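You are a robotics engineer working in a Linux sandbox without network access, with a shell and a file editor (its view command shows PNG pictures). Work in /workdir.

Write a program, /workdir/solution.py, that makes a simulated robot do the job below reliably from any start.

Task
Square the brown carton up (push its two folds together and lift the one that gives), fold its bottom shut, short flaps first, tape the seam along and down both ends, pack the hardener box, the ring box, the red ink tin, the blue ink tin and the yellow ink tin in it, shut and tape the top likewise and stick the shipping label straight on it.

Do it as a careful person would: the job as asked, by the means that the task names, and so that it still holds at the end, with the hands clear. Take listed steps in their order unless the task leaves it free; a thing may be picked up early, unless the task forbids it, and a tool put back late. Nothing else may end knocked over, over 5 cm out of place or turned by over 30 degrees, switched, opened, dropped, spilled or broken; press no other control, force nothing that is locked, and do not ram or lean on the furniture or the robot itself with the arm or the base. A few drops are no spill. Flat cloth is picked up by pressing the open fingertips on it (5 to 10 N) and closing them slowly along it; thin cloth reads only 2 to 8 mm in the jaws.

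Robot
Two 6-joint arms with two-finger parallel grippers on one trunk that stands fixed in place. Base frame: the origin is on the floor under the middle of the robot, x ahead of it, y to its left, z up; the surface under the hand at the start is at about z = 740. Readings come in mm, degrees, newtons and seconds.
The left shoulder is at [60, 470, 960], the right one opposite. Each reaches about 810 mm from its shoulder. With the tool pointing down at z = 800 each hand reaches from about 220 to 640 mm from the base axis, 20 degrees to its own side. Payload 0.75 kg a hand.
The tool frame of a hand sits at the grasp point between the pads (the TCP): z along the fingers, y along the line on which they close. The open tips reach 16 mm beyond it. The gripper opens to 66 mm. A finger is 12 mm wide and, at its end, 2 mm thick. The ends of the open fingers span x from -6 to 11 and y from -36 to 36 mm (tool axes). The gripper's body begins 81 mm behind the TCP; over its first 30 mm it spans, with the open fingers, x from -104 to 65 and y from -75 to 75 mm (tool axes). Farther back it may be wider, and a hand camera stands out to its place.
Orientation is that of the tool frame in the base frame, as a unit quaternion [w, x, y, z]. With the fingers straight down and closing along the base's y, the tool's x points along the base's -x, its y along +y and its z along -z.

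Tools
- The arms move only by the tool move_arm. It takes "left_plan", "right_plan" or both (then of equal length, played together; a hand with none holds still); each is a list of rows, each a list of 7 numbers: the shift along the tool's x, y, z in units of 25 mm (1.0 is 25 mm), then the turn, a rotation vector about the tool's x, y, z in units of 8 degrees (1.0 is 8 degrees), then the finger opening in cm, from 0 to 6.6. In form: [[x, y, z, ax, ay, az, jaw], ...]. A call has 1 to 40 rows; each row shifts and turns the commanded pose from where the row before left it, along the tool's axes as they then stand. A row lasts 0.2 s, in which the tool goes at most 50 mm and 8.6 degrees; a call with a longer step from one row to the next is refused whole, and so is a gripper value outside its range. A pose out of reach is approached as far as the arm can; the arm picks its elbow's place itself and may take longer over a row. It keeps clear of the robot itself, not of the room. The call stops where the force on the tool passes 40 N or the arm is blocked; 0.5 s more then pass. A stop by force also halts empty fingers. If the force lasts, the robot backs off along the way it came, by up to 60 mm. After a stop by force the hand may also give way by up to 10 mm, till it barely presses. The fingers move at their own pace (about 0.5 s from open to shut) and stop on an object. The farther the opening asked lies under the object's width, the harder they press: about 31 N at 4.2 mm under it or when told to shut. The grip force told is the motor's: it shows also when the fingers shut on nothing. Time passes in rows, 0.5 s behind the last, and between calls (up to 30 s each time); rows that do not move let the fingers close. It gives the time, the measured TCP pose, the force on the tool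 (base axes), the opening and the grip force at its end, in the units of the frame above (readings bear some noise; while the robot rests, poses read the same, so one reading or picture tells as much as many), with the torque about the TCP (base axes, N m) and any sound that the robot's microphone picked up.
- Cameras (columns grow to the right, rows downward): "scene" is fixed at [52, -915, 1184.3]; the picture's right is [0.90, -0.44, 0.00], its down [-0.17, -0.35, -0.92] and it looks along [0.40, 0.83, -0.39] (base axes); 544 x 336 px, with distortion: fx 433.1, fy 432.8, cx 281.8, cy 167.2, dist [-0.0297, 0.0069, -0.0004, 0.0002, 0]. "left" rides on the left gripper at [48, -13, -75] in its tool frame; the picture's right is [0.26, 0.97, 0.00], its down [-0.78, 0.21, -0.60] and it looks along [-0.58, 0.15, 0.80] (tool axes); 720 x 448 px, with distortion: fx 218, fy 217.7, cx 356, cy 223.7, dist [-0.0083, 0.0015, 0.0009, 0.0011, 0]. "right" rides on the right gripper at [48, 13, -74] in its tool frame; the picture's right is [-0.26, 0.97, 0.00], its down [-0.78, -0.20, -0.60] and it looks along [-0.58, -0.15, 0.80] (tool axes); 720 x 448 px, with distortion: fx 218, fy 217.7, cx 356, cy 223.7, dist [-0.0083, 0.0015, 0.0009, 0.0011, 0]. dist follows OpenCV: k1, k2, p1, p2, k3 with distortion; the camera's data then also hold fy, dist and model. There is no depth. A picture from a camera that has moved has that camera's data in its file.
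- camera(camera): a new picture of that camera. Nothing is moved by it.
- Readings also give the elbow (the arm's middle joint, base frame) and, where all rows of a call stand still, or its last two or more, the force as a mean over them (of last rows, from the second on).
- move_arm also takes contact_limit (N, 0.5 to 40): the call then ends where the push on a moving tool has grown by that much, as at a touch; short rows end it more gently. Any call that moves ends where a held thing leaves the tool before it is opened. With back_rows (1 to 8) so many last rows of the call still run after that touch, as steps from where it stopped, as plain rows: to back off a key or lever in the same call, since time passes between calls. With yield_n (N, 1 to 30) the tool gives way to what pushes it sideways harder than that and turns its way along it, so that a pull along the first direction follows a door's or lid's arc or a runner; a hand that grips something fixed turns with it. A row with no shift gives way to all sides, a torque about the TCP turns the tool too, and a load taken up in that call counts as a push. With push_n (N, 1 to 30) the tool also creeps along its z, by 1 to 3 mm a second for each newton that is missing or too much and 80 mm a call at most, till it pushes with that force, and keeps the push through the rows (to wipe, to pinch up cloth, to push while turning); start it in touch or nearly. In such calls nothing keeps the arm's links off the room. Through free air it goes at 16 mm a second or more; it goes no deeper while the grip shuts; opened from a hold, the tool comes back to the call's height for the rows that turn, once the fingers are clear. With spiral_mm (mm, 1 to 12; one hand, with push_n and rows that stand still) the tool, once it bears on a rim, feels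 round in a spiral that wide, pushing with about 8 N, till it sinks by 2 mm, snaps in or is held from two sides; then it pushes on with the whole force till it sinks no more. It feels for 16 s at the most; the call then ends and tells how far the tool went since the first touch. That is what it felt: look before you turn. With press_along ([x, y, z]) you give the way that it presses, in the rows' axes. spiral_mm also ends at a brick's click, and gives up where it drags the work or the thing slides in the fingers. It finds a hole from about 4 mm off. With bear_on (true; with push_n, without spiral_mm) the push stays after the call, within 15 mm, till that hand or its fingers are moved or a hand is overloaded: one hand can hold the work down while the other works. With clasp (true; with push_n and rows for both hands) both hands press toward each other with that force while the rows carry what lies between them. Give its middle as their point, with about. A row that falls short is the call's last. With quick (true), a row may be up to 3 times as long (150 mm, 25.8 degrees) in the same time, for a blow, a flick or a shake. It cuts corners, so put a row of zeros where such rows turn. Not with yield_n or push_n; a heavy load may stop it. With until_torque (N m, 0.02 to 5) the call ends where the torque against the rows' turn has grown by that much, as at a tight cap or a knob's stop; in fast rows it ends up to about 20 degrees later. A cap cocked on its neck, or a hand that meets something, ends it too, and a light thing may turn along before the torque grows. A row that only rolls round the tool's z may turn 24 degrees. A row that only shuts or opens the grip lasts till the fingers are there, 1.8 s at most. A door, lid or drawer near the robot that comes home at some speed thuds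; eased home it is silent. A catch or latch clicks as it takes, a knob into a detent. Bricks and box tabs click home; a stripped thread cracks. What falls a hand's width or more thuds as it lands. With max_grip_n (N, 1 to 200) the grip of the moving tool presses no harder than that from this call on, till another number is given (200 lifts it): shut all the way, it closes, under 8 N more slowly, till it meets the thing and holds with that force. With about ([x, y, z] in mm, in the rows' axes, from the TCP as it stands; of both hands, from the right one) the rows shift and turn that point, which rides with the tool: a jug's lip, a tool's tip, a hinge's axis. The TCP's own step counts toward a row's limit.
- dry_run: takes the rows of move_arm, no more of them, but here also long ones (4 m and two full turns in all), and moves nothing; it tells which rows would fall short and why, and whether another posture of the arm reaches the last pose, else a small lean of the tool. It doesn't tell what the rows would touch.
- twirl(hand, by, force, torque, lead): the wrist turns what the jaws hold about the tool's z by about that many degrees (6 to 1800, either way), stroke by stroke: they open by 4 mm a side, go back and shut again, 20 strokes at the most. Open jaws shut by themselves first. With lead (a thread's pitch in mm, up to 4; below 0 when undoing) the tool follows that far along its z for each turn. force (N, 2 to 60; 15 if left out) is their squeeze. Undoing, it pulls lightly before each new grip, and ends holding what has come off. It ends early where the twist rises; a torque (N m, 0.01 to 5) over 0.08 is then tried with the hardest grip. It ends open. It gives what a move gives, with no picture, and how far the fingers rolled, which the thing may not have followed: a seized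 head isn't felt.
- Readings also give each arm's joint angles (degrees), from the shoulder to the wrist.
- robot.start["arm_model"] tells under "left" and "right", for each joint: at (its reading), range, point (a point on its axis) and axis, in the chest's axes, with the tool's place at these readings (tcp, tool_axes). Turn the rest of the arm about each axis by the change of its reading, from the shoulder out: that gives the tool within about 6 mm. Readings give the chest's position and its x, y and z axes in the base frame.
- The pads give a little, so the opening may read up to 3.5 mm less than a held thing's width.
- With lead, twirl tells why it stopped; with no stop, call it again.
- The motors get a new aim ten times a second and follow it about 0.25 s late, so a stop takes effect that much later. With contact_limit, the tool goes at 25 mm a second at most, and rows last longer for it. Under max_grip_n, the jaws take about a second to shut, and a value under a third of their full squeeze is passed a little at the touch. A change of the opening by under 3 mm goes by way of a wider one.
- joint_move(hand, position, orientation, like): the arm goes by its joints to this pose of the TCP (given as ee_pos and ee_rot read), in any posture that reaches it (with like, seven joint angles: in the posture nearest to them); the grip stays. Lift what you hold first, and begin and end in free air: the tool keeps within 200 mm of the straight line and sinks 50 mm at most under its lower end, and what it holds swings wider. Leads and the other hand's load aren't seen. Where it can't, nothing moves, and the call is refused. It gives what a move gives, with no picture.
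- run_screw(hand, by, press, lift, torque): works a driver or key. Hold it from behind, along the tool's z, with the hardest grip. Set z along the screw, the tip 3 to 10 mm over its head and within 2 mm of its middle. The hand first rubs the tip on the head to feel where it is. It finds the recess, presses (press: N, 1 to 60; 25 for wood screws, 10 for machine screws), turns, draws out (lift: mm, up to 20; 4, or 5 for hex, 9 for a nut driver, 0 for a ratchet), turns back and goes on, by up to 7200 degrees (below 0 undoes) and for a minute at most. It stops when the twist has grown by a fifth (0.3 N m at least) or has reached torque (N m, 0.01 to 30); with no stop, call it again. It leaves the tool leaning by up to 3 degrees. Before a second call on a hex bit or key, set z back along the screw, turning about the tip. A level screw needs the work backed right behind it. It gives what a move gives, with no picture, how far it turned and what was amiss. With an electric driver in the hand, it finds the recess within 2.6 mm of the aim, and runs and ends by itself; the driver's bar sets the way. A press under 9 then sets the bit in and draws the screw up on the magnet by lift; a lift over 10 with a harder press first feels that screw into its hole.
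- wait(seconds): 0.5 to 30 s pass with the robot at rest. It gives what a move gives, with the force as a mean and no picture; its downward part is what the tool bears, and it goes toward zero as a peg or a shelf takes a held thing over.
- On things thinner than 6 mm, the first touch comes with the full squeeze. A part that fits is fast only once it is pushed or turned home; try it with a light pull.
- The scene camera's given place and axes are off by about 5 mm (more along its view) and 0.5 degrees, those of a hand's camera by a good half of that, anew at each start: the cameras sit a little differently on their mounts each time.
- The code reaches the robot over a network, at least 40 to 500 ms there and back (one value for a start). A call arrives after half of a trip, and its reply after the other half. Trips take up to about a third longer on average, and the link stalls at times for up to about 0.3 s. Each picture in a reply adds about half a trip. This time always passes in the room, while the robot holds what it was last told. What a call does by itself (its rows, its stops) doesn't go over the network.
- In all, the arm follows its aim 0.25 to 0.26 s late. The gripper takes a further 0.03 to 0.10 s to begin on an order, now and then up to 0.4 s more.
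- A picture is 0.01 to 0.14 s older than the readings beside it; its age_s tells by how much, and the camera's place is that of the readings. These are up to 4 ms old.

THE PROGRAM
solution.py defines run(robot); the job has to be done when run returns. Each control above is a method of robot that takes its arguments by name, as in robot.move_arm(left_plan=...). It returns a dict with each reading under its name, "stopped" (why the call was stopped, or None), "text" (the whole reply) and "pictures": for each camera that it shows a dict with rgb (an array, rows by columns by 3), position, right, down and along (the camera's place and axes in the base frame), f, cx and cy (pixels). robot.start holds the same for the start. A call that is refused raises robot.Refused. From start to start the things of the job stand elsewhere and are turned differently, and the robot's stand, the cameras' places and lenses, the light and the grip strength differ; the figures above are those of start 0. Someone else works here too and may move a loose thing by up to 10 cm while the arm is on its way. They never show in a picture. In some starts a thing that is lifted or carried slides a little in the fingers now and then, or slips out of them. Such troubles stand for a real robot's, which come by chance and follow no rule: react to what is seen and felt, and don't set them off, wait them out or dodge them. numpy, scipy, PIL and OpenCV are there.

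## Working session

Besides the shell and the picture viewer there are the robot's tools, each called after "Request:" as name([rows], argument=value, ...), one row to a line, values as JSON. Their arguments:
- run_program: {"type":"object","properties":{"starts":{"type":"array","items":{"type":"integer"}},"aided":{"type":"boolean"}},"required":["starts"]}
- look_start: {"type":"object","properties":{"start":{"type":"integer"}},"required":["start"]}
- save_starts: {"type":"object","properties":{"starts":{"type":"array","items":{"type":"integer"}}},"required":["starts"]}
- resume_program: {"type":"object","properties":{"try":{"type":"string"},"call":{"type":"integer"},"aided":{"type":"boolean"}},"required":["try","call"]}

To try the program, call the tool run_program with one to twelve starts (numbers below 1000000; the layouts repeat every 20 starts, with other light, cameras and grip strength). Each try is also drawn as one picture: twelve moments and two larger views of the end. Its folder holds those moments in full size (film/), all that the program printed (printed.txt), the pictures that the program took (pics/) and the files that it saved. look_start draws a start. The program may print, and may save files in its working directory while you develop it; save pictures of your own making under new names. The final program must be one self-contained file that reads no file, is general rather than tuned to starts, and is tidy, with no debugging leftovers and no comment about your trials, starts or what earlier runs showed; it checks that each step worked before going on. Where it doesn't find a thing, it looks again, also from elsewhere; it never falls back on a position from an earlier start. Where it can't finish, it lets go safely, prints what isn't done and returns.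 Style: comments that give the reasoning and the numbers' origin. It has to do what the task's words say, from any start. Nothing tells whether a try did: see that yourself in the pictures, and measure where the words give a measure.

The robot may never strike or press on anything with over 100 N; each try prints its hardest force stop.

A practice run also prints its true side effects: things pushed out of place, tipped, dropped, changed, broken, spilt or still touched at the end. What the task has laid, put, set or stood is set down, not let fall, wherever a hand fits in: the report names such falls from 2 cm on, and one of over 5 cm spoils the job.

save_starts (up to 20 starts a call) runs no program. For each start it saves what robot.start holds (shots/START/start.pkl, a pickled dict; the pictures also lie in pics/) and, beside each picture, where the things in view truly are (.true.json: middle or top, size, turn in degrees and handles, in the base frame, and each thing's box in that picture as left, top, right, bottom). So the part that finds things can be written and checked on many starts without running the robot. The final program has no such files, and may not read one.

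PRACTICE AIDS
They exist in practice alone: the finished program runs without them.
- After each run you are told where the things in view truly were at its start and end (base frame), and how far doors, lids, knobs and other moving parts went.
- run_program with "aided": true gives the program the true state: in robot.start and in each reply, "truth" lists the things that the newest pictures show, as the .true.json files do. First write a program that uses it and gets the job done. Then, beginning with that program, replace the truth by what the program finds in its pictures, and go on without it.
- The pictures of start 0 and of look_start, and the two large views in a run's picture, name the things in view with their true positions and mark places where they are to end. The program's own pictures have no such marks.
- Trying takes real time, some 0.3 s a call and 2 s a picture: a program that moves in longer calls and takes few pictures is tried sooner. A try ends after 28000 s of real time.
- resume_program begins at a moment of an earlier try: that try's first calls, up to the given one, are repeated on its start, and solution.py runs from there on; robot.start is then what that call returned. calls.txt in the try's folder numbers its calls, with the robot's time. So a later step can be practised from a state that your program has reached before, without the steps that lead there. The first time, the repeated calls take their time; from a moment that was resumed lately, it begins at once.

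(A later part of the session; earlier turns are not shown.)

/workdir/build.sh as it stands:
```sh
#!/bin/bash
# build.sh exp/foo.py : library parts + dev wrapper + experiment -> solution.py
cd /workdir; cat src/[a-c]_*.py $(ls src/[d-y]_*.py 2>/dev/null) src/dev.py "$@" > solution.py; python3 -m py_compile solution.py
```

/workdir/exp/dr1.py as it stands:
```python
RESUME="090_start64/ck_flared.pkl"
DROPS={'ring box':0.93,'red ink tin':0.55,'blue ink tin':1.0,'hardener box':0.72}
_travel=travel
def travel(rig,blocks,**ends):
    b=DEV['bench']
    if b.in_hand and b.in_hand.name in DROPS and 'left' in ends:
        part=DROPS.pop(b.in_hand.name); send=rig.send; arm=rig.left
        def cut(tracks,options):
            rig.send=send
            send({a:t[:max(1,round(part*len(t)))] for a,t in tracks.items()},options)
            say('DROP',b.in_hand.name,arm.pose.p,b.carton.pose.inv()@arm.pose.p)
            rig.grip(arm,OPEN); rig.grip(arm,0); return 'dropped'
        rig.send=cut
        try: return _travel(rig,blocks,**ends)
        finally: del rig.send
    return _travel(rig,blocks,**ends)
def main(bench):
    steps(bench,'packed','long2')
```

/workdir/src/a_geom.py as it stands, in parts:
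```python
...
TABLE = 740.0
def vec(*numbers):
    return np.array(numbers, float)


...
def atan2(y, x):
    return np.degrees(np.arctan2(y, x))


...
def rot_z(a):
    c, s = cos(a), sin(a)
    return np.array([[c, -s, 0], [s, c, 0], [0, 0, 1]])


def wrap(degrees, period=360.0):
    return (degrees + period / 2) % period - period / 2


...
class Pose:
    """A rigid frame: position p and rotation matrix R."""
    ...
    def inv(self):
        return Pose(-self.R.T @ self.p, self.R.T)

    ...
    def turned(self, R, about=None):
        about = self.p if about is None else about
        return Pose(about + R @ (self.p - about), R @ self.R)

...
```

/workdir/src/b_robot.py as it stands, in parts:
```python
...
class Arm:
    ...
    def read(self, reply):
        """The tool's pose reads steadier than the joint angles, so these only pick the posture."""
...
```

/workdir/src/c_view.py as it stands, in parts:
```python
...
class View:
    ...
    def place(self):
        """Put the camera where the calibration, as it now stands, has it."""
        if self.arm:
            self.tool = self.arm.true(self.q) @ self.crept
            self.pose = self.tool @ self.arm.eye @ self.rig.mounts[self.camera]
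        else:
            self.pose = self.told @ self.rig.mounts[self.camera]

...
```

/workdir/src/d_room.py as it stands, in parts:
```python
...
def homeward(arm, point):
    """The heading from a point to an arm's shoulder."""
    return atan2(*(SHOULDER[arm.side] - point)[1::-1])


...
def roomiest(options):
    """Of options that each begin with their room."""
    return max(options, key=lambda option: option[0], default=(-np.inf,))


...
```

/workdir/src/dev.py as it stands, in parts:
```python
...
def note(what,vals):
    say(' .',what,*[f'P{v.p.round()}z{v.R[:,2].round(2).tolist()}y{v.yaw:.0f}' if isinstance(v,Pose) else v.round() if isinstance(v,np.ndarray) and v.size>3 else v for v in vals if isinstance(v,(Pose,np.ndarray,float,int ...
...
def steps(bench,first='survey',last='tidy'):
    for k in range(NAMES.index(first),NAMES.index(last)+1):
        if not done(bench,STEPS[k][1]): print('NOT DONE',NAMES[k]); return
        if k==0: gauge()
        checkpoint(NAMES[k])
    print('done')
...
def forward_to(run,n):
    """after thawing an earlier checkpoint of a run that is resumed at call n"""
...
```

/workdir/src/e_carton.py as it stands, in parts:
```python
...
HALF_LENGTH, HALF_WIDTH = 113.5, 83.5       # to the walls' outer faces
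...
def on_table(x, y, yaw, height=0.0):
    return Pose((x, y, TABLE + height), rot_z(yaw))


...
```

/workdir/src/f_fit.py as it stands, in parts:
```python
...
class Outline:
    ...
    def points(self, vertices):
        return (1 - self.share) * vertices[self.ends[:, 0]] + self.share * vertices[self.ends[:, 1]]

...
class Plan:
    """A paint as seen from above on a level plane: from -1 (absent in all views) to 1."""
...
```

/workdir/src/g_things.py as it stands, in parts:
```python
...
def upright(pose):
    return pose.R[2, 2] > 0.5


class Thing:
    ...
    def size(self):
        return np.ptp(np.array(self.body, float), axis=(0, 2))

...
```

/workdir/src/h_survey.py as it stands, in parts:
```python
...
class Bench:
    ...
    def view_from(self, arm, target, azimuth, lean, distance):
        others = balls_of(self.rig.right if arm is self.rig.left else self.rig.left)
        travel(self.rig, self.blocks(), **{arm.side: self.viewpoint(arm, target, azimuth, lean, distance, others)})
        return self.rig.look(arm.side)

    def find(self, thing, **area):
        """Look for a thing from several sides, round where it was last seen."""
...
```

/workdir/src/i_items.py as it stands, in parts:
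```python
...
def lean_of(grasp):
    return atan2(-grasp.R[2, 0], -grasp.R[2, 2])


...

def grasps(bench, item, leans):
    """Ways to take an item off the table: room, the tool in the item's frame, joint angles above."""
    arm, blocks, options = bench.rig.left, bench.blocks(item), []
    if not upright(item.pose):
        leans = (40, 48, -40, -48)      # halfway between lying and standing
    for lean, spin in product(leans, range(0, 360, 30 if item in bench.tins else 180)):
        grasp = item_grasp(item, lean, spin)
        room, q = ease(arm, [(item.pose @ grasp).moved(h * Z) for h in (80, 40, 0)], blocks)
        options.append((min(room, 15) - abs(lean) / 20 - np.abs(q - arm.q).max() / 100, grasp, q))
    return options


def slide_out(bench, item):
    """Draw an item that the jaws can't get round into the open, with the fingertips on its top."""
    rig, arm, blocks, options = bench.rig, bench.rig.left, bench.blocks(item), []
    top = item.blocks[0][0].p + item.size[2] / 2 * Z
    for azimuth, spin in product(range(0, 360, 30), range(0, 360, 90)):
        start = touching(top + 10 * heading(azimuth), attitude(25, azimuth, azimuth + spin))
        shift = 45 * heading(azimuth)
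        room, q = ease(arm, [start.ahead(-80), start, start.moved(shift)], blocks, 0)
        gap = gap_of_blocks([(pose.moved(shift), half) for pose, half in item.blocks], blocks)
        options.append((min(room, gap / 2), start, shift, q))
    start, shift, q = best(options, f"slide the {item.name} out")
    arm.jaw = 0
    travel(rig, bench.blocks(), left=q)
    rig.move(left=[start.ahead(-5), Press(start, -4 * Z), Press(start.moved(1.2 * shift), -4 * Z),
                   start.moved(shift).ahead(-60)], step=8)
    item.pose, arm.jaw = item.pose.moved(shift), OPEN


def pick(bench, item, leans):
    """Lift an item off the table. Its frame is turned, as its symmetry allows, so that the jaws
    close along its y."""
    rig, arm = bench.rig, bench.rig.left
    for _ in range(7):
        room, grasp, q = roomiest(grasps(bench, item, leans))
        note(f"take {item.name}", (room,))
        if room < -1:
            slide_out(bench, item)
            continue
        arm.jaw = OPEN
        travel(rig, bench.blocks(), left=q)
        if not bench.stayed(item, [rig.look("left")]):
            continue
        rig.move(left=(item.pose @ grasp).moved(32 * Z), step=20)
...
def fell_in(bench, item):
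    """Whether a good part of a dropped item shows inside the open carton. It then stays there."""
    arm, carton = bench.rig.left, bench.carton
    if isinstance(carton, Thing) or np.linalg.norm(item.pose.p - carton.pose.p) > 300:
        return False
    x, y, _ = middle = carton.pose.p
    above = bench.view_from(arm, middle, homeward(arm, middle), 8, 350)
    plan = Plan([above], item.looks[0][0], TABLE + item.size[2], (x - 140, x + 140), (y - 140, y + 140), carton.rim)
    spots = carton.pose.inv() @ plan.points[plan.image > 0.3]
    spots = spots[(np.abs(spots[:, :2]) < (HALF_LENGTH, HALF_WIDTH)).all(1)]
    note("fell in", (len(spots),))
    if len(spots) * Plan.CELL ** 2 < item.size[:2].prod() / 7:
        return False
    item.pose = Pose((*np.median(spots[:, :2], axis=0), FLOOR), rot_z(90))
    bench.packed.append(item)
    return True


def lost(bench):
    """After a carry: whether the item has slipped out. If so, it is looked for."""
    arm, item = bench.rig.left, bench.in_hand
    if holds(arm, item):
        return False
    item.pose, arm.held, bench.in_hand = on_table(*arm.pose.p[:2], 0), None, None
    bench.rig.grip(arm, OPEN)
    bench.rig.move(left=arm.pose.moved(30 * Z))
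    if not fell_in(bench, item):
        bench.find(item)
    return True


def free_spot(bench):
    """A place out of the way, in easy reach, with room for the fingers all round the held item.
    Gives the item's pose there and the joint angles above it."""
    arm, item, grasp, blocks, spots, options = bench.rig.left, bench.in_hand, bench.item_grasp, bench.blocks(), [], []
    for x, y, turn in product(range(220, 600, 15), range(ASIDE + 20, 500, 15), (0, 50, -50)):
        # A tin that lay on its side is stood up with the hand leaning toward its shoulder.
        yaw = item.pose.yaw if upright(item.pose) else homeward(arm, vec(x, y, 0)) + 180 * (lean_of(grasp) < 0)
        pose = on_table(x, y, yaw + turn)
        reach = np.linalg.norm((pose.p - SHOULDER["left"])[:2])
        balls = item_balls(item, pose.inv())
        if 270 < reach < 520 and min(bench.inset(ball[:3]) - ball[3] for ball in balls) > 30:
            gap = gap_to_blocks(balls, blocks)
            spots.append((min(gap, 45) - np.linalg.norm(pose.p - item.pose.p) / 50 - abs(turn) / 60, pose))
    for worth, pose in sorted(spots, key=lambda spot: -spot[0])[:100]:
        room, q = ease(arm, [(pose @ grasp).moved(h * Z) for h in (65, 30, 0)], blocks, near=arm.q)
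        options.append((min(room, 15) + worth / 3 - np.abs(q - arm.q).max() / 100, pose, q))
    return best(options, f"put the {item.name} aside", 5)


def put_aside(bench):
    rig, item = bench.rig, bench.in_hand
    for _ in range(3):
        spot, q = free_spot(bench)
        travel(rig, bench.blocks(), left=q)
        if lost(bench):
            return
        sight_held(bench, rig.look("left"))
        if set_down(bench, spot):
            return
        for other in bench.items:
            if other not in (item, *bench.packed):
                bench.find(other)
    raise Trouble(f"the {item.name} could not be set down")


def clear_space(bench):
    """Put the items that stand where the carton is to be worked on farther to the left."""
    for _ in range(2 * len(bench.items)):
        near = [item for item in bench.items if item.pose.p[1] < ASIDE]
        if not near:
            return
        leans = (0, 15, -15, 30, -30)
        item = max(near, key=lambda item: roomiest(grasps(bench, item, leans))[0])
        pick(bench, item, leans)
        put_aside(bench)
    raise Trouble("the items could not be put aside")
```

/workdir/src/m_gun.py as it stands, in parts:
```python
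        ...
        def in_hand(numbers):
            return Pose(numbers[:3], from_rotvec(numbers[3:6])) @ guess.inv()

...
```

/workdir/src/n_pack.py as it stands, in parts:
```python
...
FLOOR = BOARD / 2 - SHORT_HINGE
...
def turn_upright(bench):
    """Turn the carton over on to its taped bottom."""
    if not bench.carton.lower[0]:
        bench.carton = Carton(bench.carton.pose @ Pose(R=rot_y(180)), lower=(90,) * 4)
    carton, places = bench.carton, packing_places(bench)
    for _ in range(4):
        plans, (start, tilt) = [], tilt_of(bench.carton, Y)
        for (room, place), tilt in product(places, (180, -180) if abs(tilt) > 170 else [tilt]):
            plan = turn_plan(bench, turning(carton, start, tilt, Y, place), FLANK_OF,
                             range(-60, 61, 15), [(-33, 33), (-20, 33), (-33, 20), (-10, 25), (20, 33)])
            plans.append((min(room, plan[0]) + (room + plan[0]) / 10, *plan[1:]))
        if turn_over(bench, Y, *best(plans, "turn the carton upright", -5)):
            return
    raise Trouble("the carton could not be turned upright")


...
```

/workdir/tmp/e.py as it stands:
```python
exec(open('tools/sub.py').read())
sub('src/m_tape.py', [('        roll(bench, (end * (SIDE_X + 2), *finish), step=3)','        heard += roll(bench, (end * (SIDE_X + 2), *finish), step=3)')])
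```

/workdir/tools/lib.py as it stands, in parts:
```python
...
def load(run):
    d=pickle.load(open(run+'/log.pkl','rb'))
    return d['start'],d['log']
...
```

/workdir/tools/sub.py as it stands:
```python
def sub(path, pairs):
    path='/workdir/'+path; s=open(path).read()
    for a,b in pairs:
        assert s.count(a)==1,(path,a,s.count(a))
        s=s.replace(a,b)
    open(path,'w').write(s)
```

Request:
resume_program(try="090_start64", call=324)

```text
start 64: the program ran to its end; ended at 814 s after 117 calls; force stops 0; side effects: sp ring was dropped, not set down; sp ink red was dropped, not set down; ring box was let fall 18 cm into its place; ink tin was let fall 16 cm into its place; picture: runs/092_start64/film.png
truly, at the start (base frame, mm): brown carton middle [380.0, -120.0, 742.0], turned -90.0 degrees; hardener box middle [410.0, 270.0, 756.0], turned -79.0 degrees; brown carton inside top [335.0, -120.0, 823.0], turned -90.0 degrees; ring box middle [417.0, 52.0, 752.0], turned -160.0 degrees; ink tin middle [311.0, 64.0, 760.0], turned -128.0 degrees; ink tin middle [278.0, 140.0, 760.0], turned -2.0 degrees; ink tin middle [495.0, 233.0, 760.0], turned 157.0 degrees; shipping label middle [520.0, 110.0, 815.0], turned -90.0 degrees; brown carton left wall middle [380.0, -90.0, 748.0], turned to 2.0 degrees (shut 90.0, open 0.0); brown carton left bottom flap middle [293.0, -90.0, 748.0], turned to 0.0 degrees (shut 90.0, open 0.0); brown carton front bottom flap middle [289.0, -120.0, 742.0], turned to 0.0 degrees (shut 90.0, open 0.0); brown carton left top flap middle [467.0, -90.0, 748.0], turned to 0.0 degrees (shut 90.0, open 0.0); brown carton front top flap middle [471.0, -120.0, 742.0], turned to 0.0 degrees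 (shut 90.0, open 0.0); brown carton back wall middle [380.0, -280.0, 751.0], turned to 178.0 degrees (shut 90.0, open 0.0); brown carton back bottom flap middle [289.0, -280.0, 751.0], turned to 0.0 degrees (shut 90.0, open 0.0); brown carton right bottom flap middle [293.0, -310.0, 745.0], turned to -0.0 degrees (shut 90.0, open 0.0)
truly, at the end (base frame, mm): brown carton middle [312.0, -78.0, 792.0], turned 163.0 degrees; hardener box middle [409.0, 277.0, 756.0], turned -77.0 degrees; brown carton inside top [336.0, 0.0, 748.0], turned 163.0 degrees; ring box middle [400.0, -13.0, 761.0], turned 86.0 degrees; ink tin middle [430.0, 185.0, 766.0], turned 12.0 degrees; ink tin middle [495.0, 233.0, 760.0], turned 157.0 degrees; shipping label middle [526.0, 109.0, 816.0], turned -89.0 degrees; brown carton back top flap middle [365.0, 92.0, 881.0], turned to -21.0 degrees (shut 90.0, open 0.0); brown carton right top flap middle [229.0, 33.0, 880.0], turned to -0.0 degrees (shut 90.0, open 0.0); brown carton left top flap middle [443.0, -33.0, 880.0], turned to -0.0 degrees (shut 90.0, open 0.0); brown carton front top flap middle [306.0, -95.0, 880.0], turned to -26.3 degrees (shut 90.0, open 0.0); brown carton back wall middle [360.0, 78.0, 792.0], turned to 89.9 degrees (shut 90.0, open 0.0); brown carton right wall middle [229.0, 33.0, 792.0], turned to 90.1 degrees (shut 90.0, open 0.0); brown carton left wall middle [443.0, -33.0, 792.0], turned to 90.1 degrees (shut 90.0, open 0.0); brown carton back bottom flap middle [348.0, 39.0, 742.0], turned to 90.4 degrees (shut 90.0, open 0.0); brown carton right bottom flap middle [268.0, 21.0, 748.0], turned to 93.0 degrees (shut 90.0, open 0.0)
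truly, parts that move: brown carton left wall turns from 90 (shut) to 0 (open) degrees: 2 at the start, 2 to 114 on the way, 90.1 at the end; brown carton left bottom flap turns from 90 (shut) to 0 (open) degrees: 0 at the start, 0 to 164 on the way, 91.6 at the end; brown carton front bottom flap turns from 90 (shut) to 0 (open) degrees: 0 at the start, -1.4 to 90.7 on the way, 90.4 at the end; brown carton left top flap turns from 90 (shut) to 0 (open) degrees: 0 at the start, 0 to 0 on the way, -0 at the end; brown carton front top flap turns from 90 (shut) to 0 (open) degrees: 0 at the start, -57.4 to 2.2 on the way, -26.3 at the end; brown carton back wall turns from 90 (shut) to 0 (open) degrees: 178 at the start, 45 to 178 on the way, 89.9 at the end; brown carton back bottom flap turns from 90 (shut) to 0 (open) degrees: 0 at the start, -1.5 to 90.7 on the way, 90.4 at the end; brown carton right bottom flap turns from 90 (shut) to 0 (open) degrees: -0 at the start, -0 to 162.6 on the way, 93 at the end
Trouble: an arm was stopped on its way (dropped).
Trouble: an arm was stopped on its way (dropped).
Trouble: the red ink tin could not be picked up.
Trouble: a move was refused (it found no way there; nothing moved).
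Trouble: there is no room to slide the red ink tin out.
Trouble: there is no room to slide the red ink tin out.
NOT DONE packed
```

```bash
cd /workdir; grep -v -E "\. (look|work|carton) |seen:" runs/092_start64/dev.txt | cut -c1-150 | head -120
```

```text
[328 574s]  . pack the carton 7.66
[328 574s]  . take ring box 13.04
[330 580s]  . ring box 0.93 [0.3 0.  0. ]
[334 583s]  . close look 0.77 [1.2 0.5 0. ]
[339 589s]  . way in 7.10 26.00 90.00
[340 594s] DROP ring box [403.6 -11.8 958.3] [ 61.2   7.4 166.1]
[341 595s] heard thud
[342 597s] TROUBLE line  done pack pack_item travel travel follow <run_path>.Trouble: an arm was stopped on its way (dropped)
[348 603s]  . fell in 248
[352 604s]  . ring box 0.19 [ 54.3   4.9 -44.8]
[352 604s]  . pack the carton 3.13
[352 604s]  . take red ink tin 12.81
[354 610s]  . red ink tin 0.88 [-3.2  4.5  0. ]
[357 612s]  . close look 0.65 [ 0.5 -0.6  0. ]
[362 618s]  . way in 10.99 26.00 90.00
[363 621s] DROP red ink tin [432.1  97.  997.3] [ 53.5 119.9 205.1]
[364 622s] heard thud
[365 624s] TROUBLE line  done pack pack_item travel travel follow <run_path>.Trouble: an arm was stopped on its way (dropped)
[371 630s]  . fell in 0
[373 632s]  . find 0.52 P[407. 205. 766.]z[0.42, -0.91, 0.0]y25
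[377 636s]  . ring box 0.15 [ 54.3   4.7 -44.8]
[377 636s]  . pack the carton 3.05
[377 636s]  . take red ink tin -26.34
[377 636s]  . slide the red ink tin out 4.18 P[399. 187. 800.]z[0.42, -0.0, -0.91]y-90 [-45.   0.   0.] [ 52.  13. 116. 149. -40. -16.]
[381 652s]  . take red ink tin -20.91
[381 652s]  . slide the red ink tin out 12.25 P[362. 201. 800.]z[0.21, -0.37, -0.91]y120 [-22.5  39.    0. ] [ 34.   3. 130.  24.  27. -45.]
[385 664s]  . take red ink tin -15.37
[385 664s]  . slide the red ink tin out 16.18 P[331. 226. 800.]z[0.42, -0.0, -0.91]y180 [-45.   0.   0.] [ 58.   2. 131. -35.  39.  84.]
[387 673s]  . take red ink tin -12.94
[387 673s]  . slide the red ink tin out 13.70 P[317. 217. 800.]z[-0.37, 0.21, -0.91]y-120 [ 39.  -22.5   0. ] [ 41.  31.  85.   5.  89. 100.]
[389 683s]  . take red ink tin -20.56
[389 683s]  . slide the red ink tin out 13.14 P[342. 220. 800.]z[-0.0, -0.42, -0.91]y90 [ 0. 45.  0.] [ 25.   5. 126.  34.  43. -90.]
[391 695s]  . take red ink tin -16.58
[391 695s]  . slide the red ink tin out 18.61 P[325. 248. 800.]z[0.42, -0.0, -0.91]y180 [-45.   0.   0.] [ 56.  -2. 136. -36.  37.  84.]
[393 705s]  . take red ink tin 1.52
[395 710s]  . red ink tin 0.00 [0. 0. 0.]
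[397 716s]  . find 0.47 P[413. 203. 766.]z[0.55, -0.83, 0.0]y34
[397 716s] TROUBLE line  done pack pack_item pick <run_path>.Trouble: the red ink tin could not be picked up
[403 722s]  . ring box 0.14 [ 54.4   3.7 -44.8]
[403 722s]  . pack the carton 2.87
[403 722s]  . take red ink tin -23.54
[403 722s]  . slide the red ink tin out 4.67 P[407. 186. 800.]z[0.42, -0.0, -0.91]y-90 [-45.   0.   0.] [ 51.  13. 114. 149. -40. -17.]
[407 738s]  . take red ink tin -16.04
[407 738s]  . slide the red ink tin out 10.40 P[364. 195. 800.]z[0.37, -0.21, -0.91]y150 [-39.   22.5   0. ] [ 47.   3. 130. -17.  24.  31.]
[411 750s]  . take red ink tin -8.29
[411 750s]  . slide the red ink tin out 12.86 P[340. 226. 800.]z[-0.0, -0.42, -0.91]y90 [ 0. 45.  0.] [ 24.   5. 127.  35.  43. -90.]
[413 759s]  . take red ink tin -8.47
[413 759s]  . slide the red ink tin out 20.90 P[325. 245. 800.]z[0.37, 0.21, -0.91]y-60 [-39.  -22.5   0. ] [ 60.   8. 123. 148. -54.  20.]
[417 773s]  . take red ink tin 0.61
[419 781s] TROUBLE line  by_joints call call _answer done pack pack_item pick travel travel by_joints <run_path>.Trouble: a move was refused (it found
[427 789s]  . ring box 0.21 [ 54.5   6.9 -44.8]
[427 789s]  . pack the carton 3.00
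[427 789s]  . take red ink tin 0.68
[429 797s]  . red ink tin 0.00 [0. 0. 0.]
[431 800s]  . find 0.25 P[427. 204. 766.]z[0.0, -1.0, 0.0]y0
[433 805s]  . find 0.65 P[428. 204. 766.]z[0.19, -0.98, 0.0]y11
[433 805s]  . take red ink tin -32.22
[433 805s]  . slide the red ink tin out -0.48 P[415. 184. 800.]z[0.42, -0.0, -0.91]y-90 [-45.   0.   0.] [ 50.  14. 113. 150. -40. -18.]
[433 805s] TROUBLE line  done pack pack_item pick slide_out best out <run_path>.Trouble: there is no room to slide the red ink tin out
[439 812s]  . ring box 0.21 [ 56.7   4.4 -44.8]
[439 812s]  . pack the carton 3.09
[439 812s]  . take red ink tin -32.04
[439 812s]  . slide the red ink tin out -0.48 P[415. 184. 800.]z[0.42, -0.0, -0.91]y180 [-45.   0.   0.] [ 50.  14. 113. -30.  40.  72.]
[439 812s] TROUBLE line  done pack pack_item pick slide_out best out <run_path>.Trouble: there is no room to slide the red ink tin out
```

```bash
cd /workdir; python3 - <<'E'
exec(open('tools/sub.py').read())
sub('src/i_items.py',[
('''    if not upright(item.pose):
        leans = (40, 48, -40, -48)      # halfway between lying and standing
''',''),
('''        options.append((min(room, 15) - abs(lean) / 20 - np.abs''','''        options.append((min(room, 15) - abs(wrap(lean, 90)) / 20 - np.abs'''),
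('''def grasps(bench, item, leans):
    """Ways to take an item off the table: room, the tool in the item's frame, joint angles above."""
''','''def grasps(bench, item, leans):
    """Ways to take an item off the table: room, the tool in the item's frame, joint angles above."""
'''),
('''def slide_out(bench, item):''','''def best_grasp(bench, item, leans):
    """A tin that lies on its side is taken aslant from its lid's end, so that it can be stood up.
    Failing that it is taken from above, to be laid in the open."""
    if upright(item.pose):
        return roomiest(grasps(bench, item, leans))
    aslant = roomiest(grasps(bench, item, (40, 48, -40, -48)))
    return aslant if aslant[0] > 0 else roomiest(grasps(bench, item, (70, 90, 110, -70, -90, -110)))


def slide_out(bench, item):'''),
('''roomiest(grasps(bench, item, leans))
        note''','''best_grasp(bench, item, leans)
        note'''),
('''key=lambda item: roomiest(grasps(bench, item, leans))[0]''','''key=lambda item: best_grasp(bench, item, leans)[0]'''),
('''        # A tin that lay on its side is stood up with the hand leaning toward its shoulder.
        yaw = item.pose.yaw if upright(item.pose) else homeward(arm, vec(x, y, 0)) + 180 * (lean_of(grasp) < 0)
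        pose = on_table(x, y, yaw + turn)
''','''        pose = resting(bench, x, y).turned(rot_z(turn))
'''),
('''def free_spot(bench):''','''def resting(bench, x, y):
    """How the held item is best set down at a place. For a tin that lay on its side, the hand
    that stands it up, now or next time, is to lean toward its shoulder."""
    pose, lean, home = bench.in_hand.pose, lean_of(bench.item_grasp), homeward(bench.rig.left, vec(x, y, 0))
    if upright(pose):
        return on_table(x, y, pose.yaw)
    if abs(lean) < 60:
        return on_table(x, y, home + 180 * (lean < 0))
    return on_table(x, y, home - atan2(*pose.R[1::-1, 2]), 25.5) @ Pose(R=pose.R)


def free_spot(bench):''')])
sub('src/n_pack.py',[('''        for _ in range(3):
            if item not in bench.packed:''','''        for _ in range(4):
            if item not in bench.packed:''')])
E
./build.sh exp/dr1.py
```

```text
(no output)
```

Request:
resume_program(try="090_start64", call=324)

```text
start 64: the program ran to its end; ended at 701 s after 92 calls; force stops 0; side effects: sp ink red was dropped, not set down; sp ring was dropped, not set down; ring box was let fall 19 cm into its place; ink tin was let fall 19 cm into its place; picture: runs/093_start64/film.png
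truly, at the start (base frame, mm): brown carton middle [380.0, -120.0, 742.0], turned -90.0 degrees; hardener box middle [410.0, 270.0, 756.0], turned -79.0 degrees; brown carton inside top [335.0, -120.0, 823.0], turned -90.0 degrees; ring box middle [417.0, 52.0, 752.0], turned -160.0 degrees; ink tin middle [311.0, 64.0, 760.0], turned -128.0 degrees; ink tin middle [278.0, 140.0, 760.0], turned -2.0 degrees; ink tin middle [495.0, 233.0, 760.0], turned 157.0 degrees; shipping label middle [520.0, 110.0, 815.0], turned -90.0 degrees; brown carton left wall middle [380.0, -90.0, 748.0], turned to 2.0 degrees (shut 90.0, open 0.0); brown carton left bottom flap middle [293.0, -90.0, 748.0], turned to 0.0 degrees (shut 90.0, open 0.0); brown carton front bottom flap middle [289.0, -120.0, 742.0], turned to 0.0 degrees (shut 90.0, open 0.0); brown carton left top flap middle [467.0, -90.0, 748.0], turned to 0.0 degrees (shut 90.0, open 0.0); brown carton front top flap middle [471.0, -120.0, 742.0], turned to 0.0 degrees (shut 90.0, open 0.0); brown carton back wall middle [380.0, -280.0, 751.0], turned to 178.0 degrees (shut 90.0, open 0.0); brown carton back bottom flap middle [289.0, -280.0, 751.0], turned to 0.0 degrees (shut 90.0, open 0.0); brown carton right bottom flap middle [293.0, -310.0, 745.0], turned to -0.0 degrees (shut 90.0, open 0.0)
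truly, at the end (base frame, mm): brown carton middle [312.0, -75.0, 792.0], turned 161.0 degrees; hardener box middle [410.0, 270.0, 756.0], turned -79.0 degrees; brown carton inside top [339.0, 2.0, 748.0], turned 161.0 degrees; ring box middle [402.0, -14.0, 760.0], turned 82.0 degrees; ink tin middle [368.0, -61.0, 789.0], turned -14.0 degrees; ink tin middle [495.0, 233.0, 760.0], turned 157.0 degrees; shipping label middle [526.0, 109.0, 815.0], turned -89.0 degrees; brown carton back top flap middle [372.0, 95.0, 880.0], turned to -24.5 degrees (shut 90.0, open 0.0); brown carton right top flap middle [234.0, 39.0, 880.0], turned to -0.0 degrees (shut 90.0, open 0.0); brown carton left top flap middle [445.0, -35.0, 880.0], turned to -0.0 degrees (shut 90.0, open 0.0); brown carton front top flap middle [306.0, -92.0, 880.0], turned to -26.2 degrees (shut 90.0, open 0.0); brown carton back wall middle [367.0, 79.0, 792.0], turned to 89.9 degrees (shut 90.0, open 0.0); brown carton right wall middle [234.0, 39.0, 792.0], turned to 90.1 degrees (shut 90.0, open 0.0); brown carton left wall middle [445.0, -35.0, 792.0], turned to 90.1 degrees (shut 90.0, open 0.0); brown carton back bottom flap middle [353.0, 41.0, 742.0], turned to 90.4 degrees (shut 90.0, open 0.0); brown carton right bottom flap middle [272.0, 25.0, 748.0], turned to 93.1 degrees (shut 90.0, open 0.0)
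truly, parts that move: brown carton left wall turns from 90 (shut) to 0 (open) degrees: 2 at the start, 2 to 90.1 on the way, 90.1 at the end; brown carton left bottom flap turns from 90 (shut) to 0 (open) degrees: 0 at the start, 0 to 93 on the way, 90.9 at the end; brown carton front bottom flap turns from 90 (shut) to 0 (open) degrees: 0 at the start, 0 to 90.5 on the way, 90.4 at the end; brown carton left top flap turns from 90 (shut) to 0 (open) degrees: 0 at the start, 0 to 0 on the way, -0 at the end; brown carton front top flap turns from 90 (shut) to 0 (open) degrees: 0 at the start, -26.4 to 0 on the way, -26.2 at the end; brown carton back wall turns from 90 (shut) to 0 (open) degrees: 178 at the start, 89.9 to 178 on the way, 89.9 at the end; brown carton back bottom flap turns from 90 (shut) to 0 (open) degrees: 0 at the start, 0 to 90.4 on the way, 90.4 at the end; brown carton right bottom flap turns from 90 (shut) to 0 (open) degrees: -0 at the start, -0 to 93.5 on the way, 93.1 at the end
Trouble: an arm was stopped on its way (dropped).
Trouble: an arm was stopped on its way (dropped).
Trouble: there is no room to slide the red ink tin out.
Trouble: the red ink tin was not found.
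Trouble: there is no room to slide the red ink tin out.
Trouble: there is no room to slide the red ink tin out.
NOT DONE packed
```

```bash
cd /workdir; grep -v -E "\. (look|work|carton|close look|held) |seen:|heard|-4[45].8\]" runs/093_start64/dev.txt | cut -c1-150 | sed -n 13,90p
```

```text
[364 622s] TROUBLE line  done pack pack_item travel travel follow <run_path>.Trouble: an arm was stopped on its way (dropped)
[370 628s]  . fell in 19
[372 630s]  . find 0.38 P[375. -55. 740.]z[0.0, 0.0, 1.0]y0
[374 633s]  . find 0.11 P[369.  -2. 766.]z[0.04, -1.0, 0.0]y2
[376 639s]  . find 0.13 P[377.  -3. 766.]z[0.05, -1.0, 0.0]y3
[378 646s]  . find 0.10 P[373.  -2. 766.]z[0.16, -0.99, 0.0]y9
[382 650s]  . pack the carton 3.09
[382 650s]  . take red ink tin -1.07
[382 650s]  . slide the red ink tin out -1.75 P[366. -41. 795.]z[0.21, -0.37, -0.91]y120 [-22.5  39.    0. ] [59. 32. 85.  1. 38. -2.]
[382 650s] TROUBLE line  done pack pack_item pick slide_out best out <run_path>.Trouble: there is no room to slide the red ink tin out
[388 654s]  . pack the carton 3.08
[388 654s]  . take red ink tin -0.95
[390 657s]  . red ink tin 0.28 [0.  0.2 0. ]
[393 660s]  . find 0.00 P[413. -85. 740.]z[0.0, 0.0, 1.0]y0
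[395 665s]  . find 0.00 P[422. -58. 740.]z[0.0, 0.0, 1.0]y0
[397 672s]  . find 0.00 P[425. -67. 740.]z[0.0, 0.0, 1.0]y0
[399 677s]  . find 0.00 P[290.  -4. 740.]z[0.0, 0.0, 1.0]y0
[401 683s]  . find 0.00 P[290.  -4. 740.]z[0.0, 0.0, 1.0]y0
[401 683s] TROUBLE line  done pack pack_item pick stayed find <run_path>.Trouble: the red ink tin was not found
[408 694s]  . pack the carton 3.12
[408 694s]  . take red ink tin -2.24
[408 694s]  . slide the red ink tin out -1.48 P[366. -41. 795.]z[0.21, -0.37, -0.91]y120 [-22.5  39.    0. ] [59. 32. 85.  1. 38. -2.]
[408 694s] TROUBLE line  done pack pack_item pick slide_out best out <run_path>.Trouble: there is no room to slide the red ink tin out
[414 698s]  . pack the carton 3.08
[414 698s]  . take red ink tin -2.05
[414 698s]  . slide the red ink tin out -1.68 P[366. -41. 795.]z[0.21, -0.37, -0.91]y120 [-22.5  39.    0. ] [59. 32. 85.  1. 38. -2.]
[414 698s] TROUBLE line  done pack pack_item pick slide_out best out <run_path>.Trouble: there is no room to slide the red ink tin out
```

```bash
cd /workdir; python3 - <<'E'
exec(open('tools/sub.py').read())
s=open('src/i_items.py').read()
a=s.index("    above = bench.view_from(arm, middle, homeward(arm, middle), 8, 350)"); b=s.index("def lost(bench)")
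s=s[:a]+'''    for swerve in (0, 110, -110):
        with suppress(Trouble):
            view = bench.view_from(arm, middle, homeward(arm, middle) + swerve, 15, 350)
            plan = Plan([view], item.looks[0][0], TABLE + 40, (x - 140, x + 140), (y - 140, y + 140), carton.rim)
            spots = carton.pose.inv() @ plan.points[plan.image > 0.3]
            spots = spots[(np.abs(spots[:, :2]) < (HALF_LENGTH, HALF_WIDTH)).all(1)]
            note("fell in", (len(spots),))
            if len(spots) * Plan.CELL ** 2 > item.size[:2].prod() / 8:
                item.pose = Pose((*np.median(spots[:, :2], axis=0), FLOOR), rot_z(90))
                bench.packed.append(item)
                return True
    return False


'''+s[b:]
open('src/i_items.py','w').write(s)
E
sed -i "s/^DROPS=.*/DROPS={'red ink tin':0.4,'blue ink tin':0.8,'yellow ink tin':0.42,'hardener box':0.45}/" exp/dr1.py; ./build.sh exp/dr1.py
```

```text
(no output)
```

Request:
resume_program(try="090_start64", call=324)

```text
start 64: the program ran to its end; ended at 750 s after 146 calls; force stops 0; side effects: sp ink blue was dropped, not set down; sp ink yellow was dropped, not set down; ink tin was let fall 17 cm into its place; ink tin was let fall 12 cm into its place; picture: runs/094_start64/film.png
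truly, at the start (base frame, mm): brown carton middle [380.0, -120.0, 742.0], turned -90.0 degrees; hardener box middle [410.0, 270.0, 756.0], turned -79.0 degrees; brown carton inside top [335.0, -120.0, 823.0], turned -90.0 degrees; ring box middle [417.0, 52.0, 752.0], turned -160.0 degrees; ink tin middle [311.0, 64.0, 760.0], turned -128.0 degrees; ink tin middle [278.0, 140.0, 760.0], turned -2.0 degrees; ink tin middle [495.0, 233.0, 760.0], turned 157.0 degrees; shipping label middle [520.0, 110.0, 815.0], turned -90.0 degrees; brown carton left wall middle [380.0, -90.0, 748.0], turned to 2.0 degrees (shut 90.0, open 0.0); brown carton left bottom flap middle [293.0, -90.0, 748.0], turned to 0.0 degrees (shut 90.0, open 0.0); brown carton front bottom flap middle [289.0, -120.0, 742.0], turned to 0.0 degrees (shut 90.0, open 0.0); brown carton left top flap middle [467.0, -90.0, 748.0], turned to 0.0 degrees (shut 90.0, open 0.0); brown carton front top flap middle [471.0, -120.0, 742.0], turned to 0.0 degrees (shut 90.0, open 0.0); brown carton back wall middle [380.0, -280.0, 751.0], turned to 178.0 degrees (shut 90.0, open 0.0); brown carton back bottom flap middle [289.0, -280.0, 751.0], turned to 0.0 degrees (shut 90.0, open 0.0); brown carton right bottom flap middle [293.0, -310.0, 745.0], turned to -0.0 degrees (shut 90.0, open 0.0)
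truly, at the end (base frame, mm): brown carton middle [313.0, -74.0, 792.0], turned 161.0 degrees; hardener box middle [410.0, 270.0, 756.0], turned -79.0 degrees; brown carton inside top [339.0, 3.0, 748.0], turned 161.0 degrees; ring box middle [364.0, -48.0, 760.0], turned 77.0 degrees; ink tin middle [302.0, -41.0, 766.0], turned -168.0 degrees; ink tin middle [345.0, 47.0, 769.0], turned -10.0 degrees; ink tin middle [556.0, 97.0, 836.0], turned -172.0 degrees; shipping label middle [527.0, 108.0, 815.0], turned -88.0 degrees; brown carton back top flap middle [372.0, 96.0, 880.0], turned to -24.5 degrees (shut 90.0, open 0.0); brown carton right top flap middle [234.0, 39.0, 880.0], turned to -0.0 degrees (shut 90.0, open 0.0); brown carton left top flap middle [445.0, -33.0, 880.0], turned to -0.0 degrees (shut 90.0, open 0.0); brown carton front top flap middle [307.0, -91.0, 880.0], turned to -26.3 degrees (shut 90.0, open 0.0); brown carton back wall middle [367.0, 80.0, 792.0], turned to 89.9 degrees (shut 90.0, open 0.0); brown carton right wall middle [234.0, 39.0, 792.0], turned to 90.1 degrees (shut 90.0, open 0.0); brown carton left wall middle [445.0, -33.0, 792.0], turned to 90.1 degrees (shut 90.0, open 0.0); brown carton back bottom flap middle [353.0, 42.0, 742.0], turned to 90.3 degrees (shut 90.0, open 0.0)
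truly, parts that move: brown carton left wall turns from 90 (shut) to 0 (open) degrees: 2 at the start, 2 to 90.1 on the way, 90.1 at the end; brown carton left bottom flap turns from 90 (shut) to 0 (open) degrees: 0 at the start, 0 to 93 on the way, 90.2 at the end; brown carton front bottom flap turns from 90 (shut) to 0 (open) degrees: 0 at the start, 0 to 90.5 on the way, 90.4 at the end; brown carton left top flap turns from 90 (shut) to 0 (open) degrees: 0 at the start, 0 to 0 on the way, -0 at the end; brown carton front top flap turns from 90 (shut) to 0 (open) degrees: 0 at the start, -26.4 to 0 on the way, -26.3 at the end; brown carton back wall turns from 90 (shut) to 0 (open) degrees: 178 at the start, 89.9 to 178 on the way, 89.9 at the end; brown carton back bottom flap turns from 90 (shut) to 0 (open) degrees: 0 at the start, 0 to 90.4 on the way, 90.3 at the end; brown carton right bottom flap turns from 90 (shut) to 0 (open) degrees: -0 at the start, -0 to 93.5 on the way, 90.1 at the end
Trouble: an arm was stopped on its way (dropped).
Trouble: an arm was stopped on its way (dropped).
Trouble: an arm was stopped on its way (dropped).
Trouble: there is no room to slide the yellow ink tin out.
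Trouble: there is no room to slide the yellow ink tin out.
Trouble: there is no room to slide the yellow ink tin out.
NOT DONE packed
```

```bash
cd /workdir; grep -v -E "\. (look|work|carton|close look|held) |seen:|heard|-4[45].8\]" runs/094_start64/dev.txt | cut -c1-130 | sed -n 5,90p
```

```text
[353 609s]  . take red ink tin 12.81
[355 613s]  . red ink tin 0.86 [-3.9  4.8  0. ]
[363 622s]  . way in 7.42 26.00 75.05
[364 624s] DROP red ink tin [ 391.4  152.6 1008.1] [ -2.3 159.2 215.9]
[366 628s] TROUBLE line  done pack pack_item travel travel follow <run_path>.Trouble: an arm was stopped on its way (dropped)
[372 634s]  . fell in 0
[374 636s]  . fell in 0
[376 639s]  . fell in 0
[378 643s]  . find 1.00 P[400. 142. 740.]z[0.0, 0.0, 1.0]y0
[382 646s]  . pack the carton 8.07
[382 646s]  . take red ink tin 7.41
[384 651s]  . red ink tin 1.00 [ 1.2 -2.4  0. ]
[392 660s]  . way in 10.79 38.00 75.05
[405 679s]  . take blue ink tin 14.09
[407 682s]  . blue ink tin 0.54 [-2.3  1.6  0. ]
[416 692s]  . way in 9.06 2.00 134.89
[417 695s] DROP blue ink tin [398.5  95.8 976.2] [ 21.1 107.8 184. ]
[419 698s] TROUBLE line  done pack pack_item travel travel follow <run_path>.Trouble: an arm was stopped on its way (dropped)
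[425 703s]  . fell in 53
[429 705s]  . pack the carton 0.19
[429 705s]  . take yellow ink tin 13.50
[431 709s]  . yellow ink tin 0.71 [ 0.2 -0.2  0. ]
[437 716s]  . way in 0.14 20.00 -119.86
[438 719s] DROP yellow ink tin [553.1  98.5 978.1] [167.4 160.7 185.9]
[440 722s] TROUBLE line  done pack pack_item travel travel follow <run_path>.Trouble: an arm was stopped on its way (dropped)
[446 728s]  . fell in 0
[448 730s]  . fell in 0
[450 733s]  . fell in 0
[452 737s]  . find 0.92 P[632.  44. 740.]z[0.0, 0.0, 1.0]y0
[456 740s]  . pack the carton 0.28
[456 740s]  . take yellow ink tin -15.25
[456 740s]  . slide the yellow ink tin out -20.68 P[623.  58. 795.]z[0.21, -0.37, -0.91]y-150 [-22.5  39.    0. ] [32. 61. 30. 13.
[456 740s] TROUBLE line  done pack pack_item pick slide_out best out <run_path>.Trouble: there is no room to slide the yellow ink 
[462 744s]  . pack the carton 0.16
[462 744s]  . take yellow ink tin -15.25
[462 744s]  . slide the yellow ink tin out -20.68 P[623.  58. 795.]z[0.21, -0.37, -0.91]y-150 [-22.5  39.    0. ] [32. 61. 30. 13.
[462 744s] TROUBLE line  done pack pack_item pick slide_out best out <run_path>.Trouble: there is no room to slide the yellow ink 
[468 748s]  . pack the carton 0.34
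[468 748s]  . take yellow ink tin -15.24
[468 748s]  . slide the yellow ink tin out -20.68 P[623.  58. 795.]z[0.21, -0.37, -0.91]y-150 [-22.5  39.    0. ] [32. 61. 30. 13.
[468 748s] TROUBLE line  done pack pack_item pick slide_out best out <run_path>.Trouble: there is no room to slide the yellow ink 
```

```bash
cd /workdir; cat > tmp/sl.py <<'E'
exec(open('/workdir/tools/lib.py').read())
for run in sorted(glob.glob('/workdir/runs/06[35]_*')+glob.glob('/workdir/runs/08[289]_*')+glob.glob('/workdir/runs/090_*')):
    if not os.path.exists(run+'/log.pkl'): continue
    st,L=load(run); M=[e for e in L if 'left_width' in e['reply'] and e['call']!='camera']; hold=None
    for k,e in enumerate(M):
        r=e['reply']; p=e['kw'].get('left_plan')
        if p and e['kw'].get('max_grip_n')==20 and r['left_width']>25: hold=(k,r['time'],r['left_width'])
        elif hold and p and p[-1][6]>0: hold=None
        elif hold and r['left_width']<hold[2]-6:
            print(run[-11:],e['n'],'calls after grip',k-hold[0],'dt',round(r['time']-hold[1],1),'w',hold[2],'at',r['left_ee_pos'],'rows',len(p or []),(r['stopped'] or '')[:22]); hold=None
E
python3 tmp/sl.py; grep -h "\. held" runs/08[289]_*/dev.txt runs/090_*/dev.txt | python3 -c "
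import sys,re
A=[list(map(float,re.findall(r'-?\d+\.\d*',l.split('held')[1]))) for l in sys.stdin]
import numpy as np
A=np.array(A); print(len(A)); print(A[(np.abs(A[:,1:4]).max(1)>6)|(A[:,0]<.4)|(abs(A[:,4])>6)])"
```

```text
082_start38 32 calls after grip 1 dt 2.4 w 49.8 at [256.5, 10.5, 840.8] rows 5 stopped in row 5 (left
082_start38 40 calls after grip 1 dt 2.4 w 49.8 at [255.3, 9.0, 843.3] rows 5 stopped in row 5 (left
082_start52 33 calls after grip 2 dt 4.9 w 50.2 at [397.9, 319.7, 842.3] rows 9 stopped in row 9 (left
088_start46 34 calls after grip 1 dt 2.2 w 50.0 at [273.3, 11.9, 842.1] rows 5 stopped in row 5 (left
088_start47 67 calls after grip 1 dt 1.8 w 35.0 at [345.0, 115.5, 835.5] rows 5 
089_start55 387 calls after grip 1 dt 2.2 w 49.8 at [377.8, 354.6, 849.9] rows 5 stopped in row 5 (left
089_start56 81 calls after grip 1 dt 2.6 w 50.0 at [231.4, 86.9, 844.6] rows 5 stopped in row 5 (left
089_start72 53 calls after grip 2 dt 5.2 w 50.2 at [483.6, 381.6, 837.2] rows 8 stopped in row 8 (left
089_start74 392 calls after grip 1 dt 2.3 w 34.9 at [531.0, 244.1, 836.6] rows 5 stopped in row 5 (left
090_start68 433 calls after grip 1 dt 2.3 w 50.1 at [313.2, 313.8, 844.7] rows 5 stopped in row 5 (left
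383
[[ 8.90e-01  2.00e-01  0.00e+00  6.70e+00  5.00e-02]
 [ 3.80e-01 -2.20e+00  2.00e-01  1.50e+00  4.94e+00]
 [ 6.20e-01  1.30e+00 -0.00e+00  1.18e+01 -1.16e+00]
 [ 9.50e-01  3.80e+00 -3.00e-01  6.80e+00  2.60e-01]
 [ 8.60e-01 -6.20e+00  9.00e-01  3.20e+00  2.63e+00]
 [ 5.90e-01 -4.00e+00  2.00e-01  1.30e+00  6.09e+00]
 [ 9.30e-01  1.00e-01 -0.00e+00  8.30e+00 -1.00e-02]
 [ 2.50e-01 -1.40e+00 -8.00e-01 -1.70e+00 -1.27e+00]
 [ 1.20e-01  0.00e+00  1.00e-01 -7.00e-01  5.50e-01]
 [ 4.70e-01  9.70e+00 -8.00e-01  2.10e+00 -1.05e+00]
 [ 7.30e-01 -7.00e-01 -1.40e+00 -8.70e+00 -7.56e+00]
 [ 1.00e+00  2.00e-01  3.00e-01  8.30e+00  1.48e+00]
 [ 9.40e-01  2.20e+00  2.00e-01  6.30e+00 -8.80e-01]]
```

```bash
cd /workdir; cat > exp/ly2.py <<'E'
RESUME="090_start64/ck_flared.pkl"
def main(bench):
    forward_to('092_start64',372)
    bench.ring_box.pose=Pose((54,5,FLOOR),rot_z(90)); bench.packed=[bench.ring_box]; bench.mirror=(1,1)
    bench.tins[0].pose=on_table(420,150,0); bench.find(bench.tins[0])
    steps(bench,'packed','long2')
E
./build.sh exp/ly2.py; sed -n 370,374p runs/092_start64/calls.txt; head -3 runs/092_start64/calls.txt
```

```text
370 629.9 s move_arm
371 630.0 s camera
372 632.1 s move_arm
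373 632.2 s camera
374 633.5 s move_arm
1 4.5 s move_arm
2 4.5 s camera
3 4.6 s camera
```

Request:
resume_program(try="092_start64", call=372)

```text
start 64: the program ran to its end; ended at 907 s after 203 calls; force stops 0; side effects: sp ring was dropped, not set down; ring box was let fall 18 cm into its place; picture: runs/095_start64/film.png
truly, at the start (base frame, mm): brown carton middle [380.0, -120.0, 742.0], turned -90.0 degrees; hardener box middle [410.0, 270.0, 756.0], turned -79.0 degrees; brown carton inside top [335.0, -120.0, 823.0], turned -90.0 degrees; ring box middle [417.0, 52.0, 752.0], turned -160.0 degrees; ink tin middle [311.0, 64.0, 760.0], turned -128.0 degrees; ink tin middle [278.0, 140.0, 760.0], turned -2.0 degrees; ink tin middle [495.0, 233.0, 760.0], turned 157.0 degrees; shipping label middle [520.0, 110.0, 815.0], turned -90.0 degrees; brown carton left wall middle [380.0, -90.0, 748.0], turned to 2.0 degrees (shut 90.0, open 0.0); brown carton left bottom flap middle [293.0, -90.0, 748.0], turned to 0.0 degrees (shut 90.0, open 0.0); brown carton front bottom flap middle [289.0, -120.0, 742.0], turned to 0.0 degrees (shut 90.0, open 0.0); brown carton left top flap middle [467.0, -90.0, 748.0], turned to 0.0 degrees (shut 90.0, open 0.0); brown carton front top flap middle [471.0, -120.0, 742.0], turned to 0.0 degrees (shut 90.0, open 0.0); brown carton back wall middle [380.0, -280.0, 751.0], turned to 178.0 degrees (shut 90.0, open 0.0); brown carton back bottom flap middle [289.0, -280.0, 751.0], turned to 0.0 degrees (shut 90.0, open 0.0); brown carton right bottom flap middle [293.0, -310.0, 745.0], turned to -0.0 degrees (shut 90.0, open 0.0)
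truly, at the end (base frame, mm): brown carton middle [326.0, -148.0, 792.0], turned 152.0 degrees; hardener box middle [349.0, -78.0, 802.0], turned -117.0 degrees; shipping label middle [526.0, 109.0, 816.0], turned -89.0 degrees; brown carton front top flap middle [340.0, -123.0, 872.0], turned to 44.4 degrees (shut 90.0, open 0.0); brown carton back top flap middle [391.0, -29.0, 872.0], turned to 44.5 degrees (shut 90.0, open 0.0); brown carton right top flap middle [302.0, -42.0, 837.0], turned to 92.6 degrees (shut 90.0, open 0.0); brown carton left top flap middle [428.0, -109.0, 841.0], turned to 86.9 degrees (shut 90.0, open 0.0); brown carton right wall middle [267.0, -23.0, 792.0], turned to 90.1 degrees (shut 90.0, open 0.0); brown carton left wall middle [464.0, -128.0, 792.0], turned to 90.1 degrees (shut 90.0, open 0.0); brown carton back wall middle [404.0, -4.0, 792.0], turned to 89.9 degrees (shut 90.0, open 0.0); brown carton front bottom flap middle [346.0, -112.0, 742.0], turned to 90.1 degrees (shut 90.0, open 0.0); red tape gun middle [413.0, -519.0, 769.0], turned 11.0 degrees; label feeder middle [546.0, 110.0, 777.0], turned -90.0 degrees; carton leaflet middle [779.0, -220.0, 873.0], turned -90.0 degrees
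truly, parts that move: brown carton left wall turns from 90 (shut) to 0 (open) degrees: 2 at the start, 2 to 90.1 on the way, 90.1 at the end; brown carton left bottom flap turns from 90 (shut) to 0 (open) degrees: 0 at the start, 0 to 93 on the way, 89.8 at the end; brown carton front bottom flap turns from 90 (shut) to 0 (open) degrees: 0 at the start, 0 to 90.5 on the way, 90.1 at the end; brown carton left top flap turns from 90 (shut) to 0 (open) degrees: 0 at the start, 0 to 146.2 on the way, 86.9 at the end; brown carton front top flap turns from 90 (shut) to 0 (open) degrees: 0 at the start, -30.8 to 90 on the way, 44.4 at the end; brown carton back wall turns from 90 (shut) to 0 (open) degrees: 178 at the start, 89.9 to 178 on the way, 89.9 at the end; brown carton back bottom flap turns from 90 (shut) to 0 (open) degrees: 0 at the start, 0 to 90.4 on the way, 90 at the end; brown carton right bottom flap turns from 90 (shut) to 0 (open) degrees: -0 at the start, -0 to 93.5 on the way, 89.8 at the end
done
```

```bash
cd /workdir; grep -v -E "\. (look|work|carton|close look|held) |seen:|heard|-4[45].8\]" runs/095_start64/dev.txt | cut -c1-130 | sed -n 1,70p
```

```text
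[374 633s]  . find 0.65 P[407. 206. 766.]z[0.38, -0.92, 0.0]y22
[378 637s]  . pack the carton 4.26
[378 637s]  . take red ink tin 12.10
[380 644s]  . red ink tin 0.92 [ 1.9 -1.4  0. ]
[386 651s]  . way in -111.26 -90.00 90.00
[386 651s]  . put the red ink tin aside 28.11 P[355. 235. 766.]z[-0.98, -0.2, 0.0]y-79 [ 42.  15. 117.  -0.  49.  54.]
[399 668s]  . take red ink tin 11.61
[403 675s]  . red ink tin 0.81 [-3.3 -1.8  0. ]
[410 683s]  . way in -inf -48.00
[410 683s]  . put the red ink tin aside 27.64 P[490. 355. 740.]z[0.0, 0.0, 1.0]y-65 [ -4.  24. 117.  73.  46.  54.]
[425 706s]  . take red ink tin 13.04
[427 710s]  . red ink tin 0.69 [1.7 2.4 0. ]
[432 715s]  . way in 11.81 26.00 90.00
[447 735s]  . take blue ink tin 13.78
[449 738s]  . blue ink tin 0.62 [-2.4  1.2  0. ]
[455 745s]  . way in 12.37 8.00 119.91
[470 763s]  . take yellow ink tin 13.06
[472 767s]  . yellow ink tin 0.71 [-0.8 -0.2  0. ]
[480 775s]  . way in 4.26 26.00 -104.92
[489 791s]  . way in 5.70 26.76 -104.92
[493 792s]  . way in 1.67 36.80 -119.86
[507 810s]  . take hardener box 14.03
[509 813s]  . hardener box 1.00 [-1.7  7.6  0. ]
[515 820s]  . way in 13.65 8.00 90.00
[530 839s]  . hardener box 0.90 [-14.   -8.6  -6.8]
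[530 839s] CHECKPOINT packed wall=260
[530 839s]  . tape the carton 15.98 [370. -75. -28.]
[530 839s]  . fold the short flaps 18.25
[538 858s] in: L err[ 0.2 -2.   5.9] F[ 1. -2.  5.] w66 R err[ 6.6 -0.5 14.5] F[2. 0. 6.] w66
[540 860s] stopped: stopped in row 3 (left hand): the held thing left the tool; the commanded pose is now the measured one
[542 863s] pinched: L err[ 3.7 -0.7  3.9] F[ 4. -6. -5.] w15 R err[-2.3  5.6  8.6] F[-6. -3.  6.] w20
[543 866s] carried: L err[2.  0.5 5.8] F[-3.  6. -2.] w15 R err[-4.4  9.9  7.2] F[4. 5. 3.] w20
[548 872s] CHECKPOINT short2 wall=314
[548 872s]  . bend the long flaps 17.00
[568 896s] bent: L err[-2.1 -1.5 -2. ] F[ 1. -4.  7.] w0 R err[-0.9  0.1 -2.8] F[2. 2. 6.] w0
[575 906s] CHECKPOINT long2 wall=361
```

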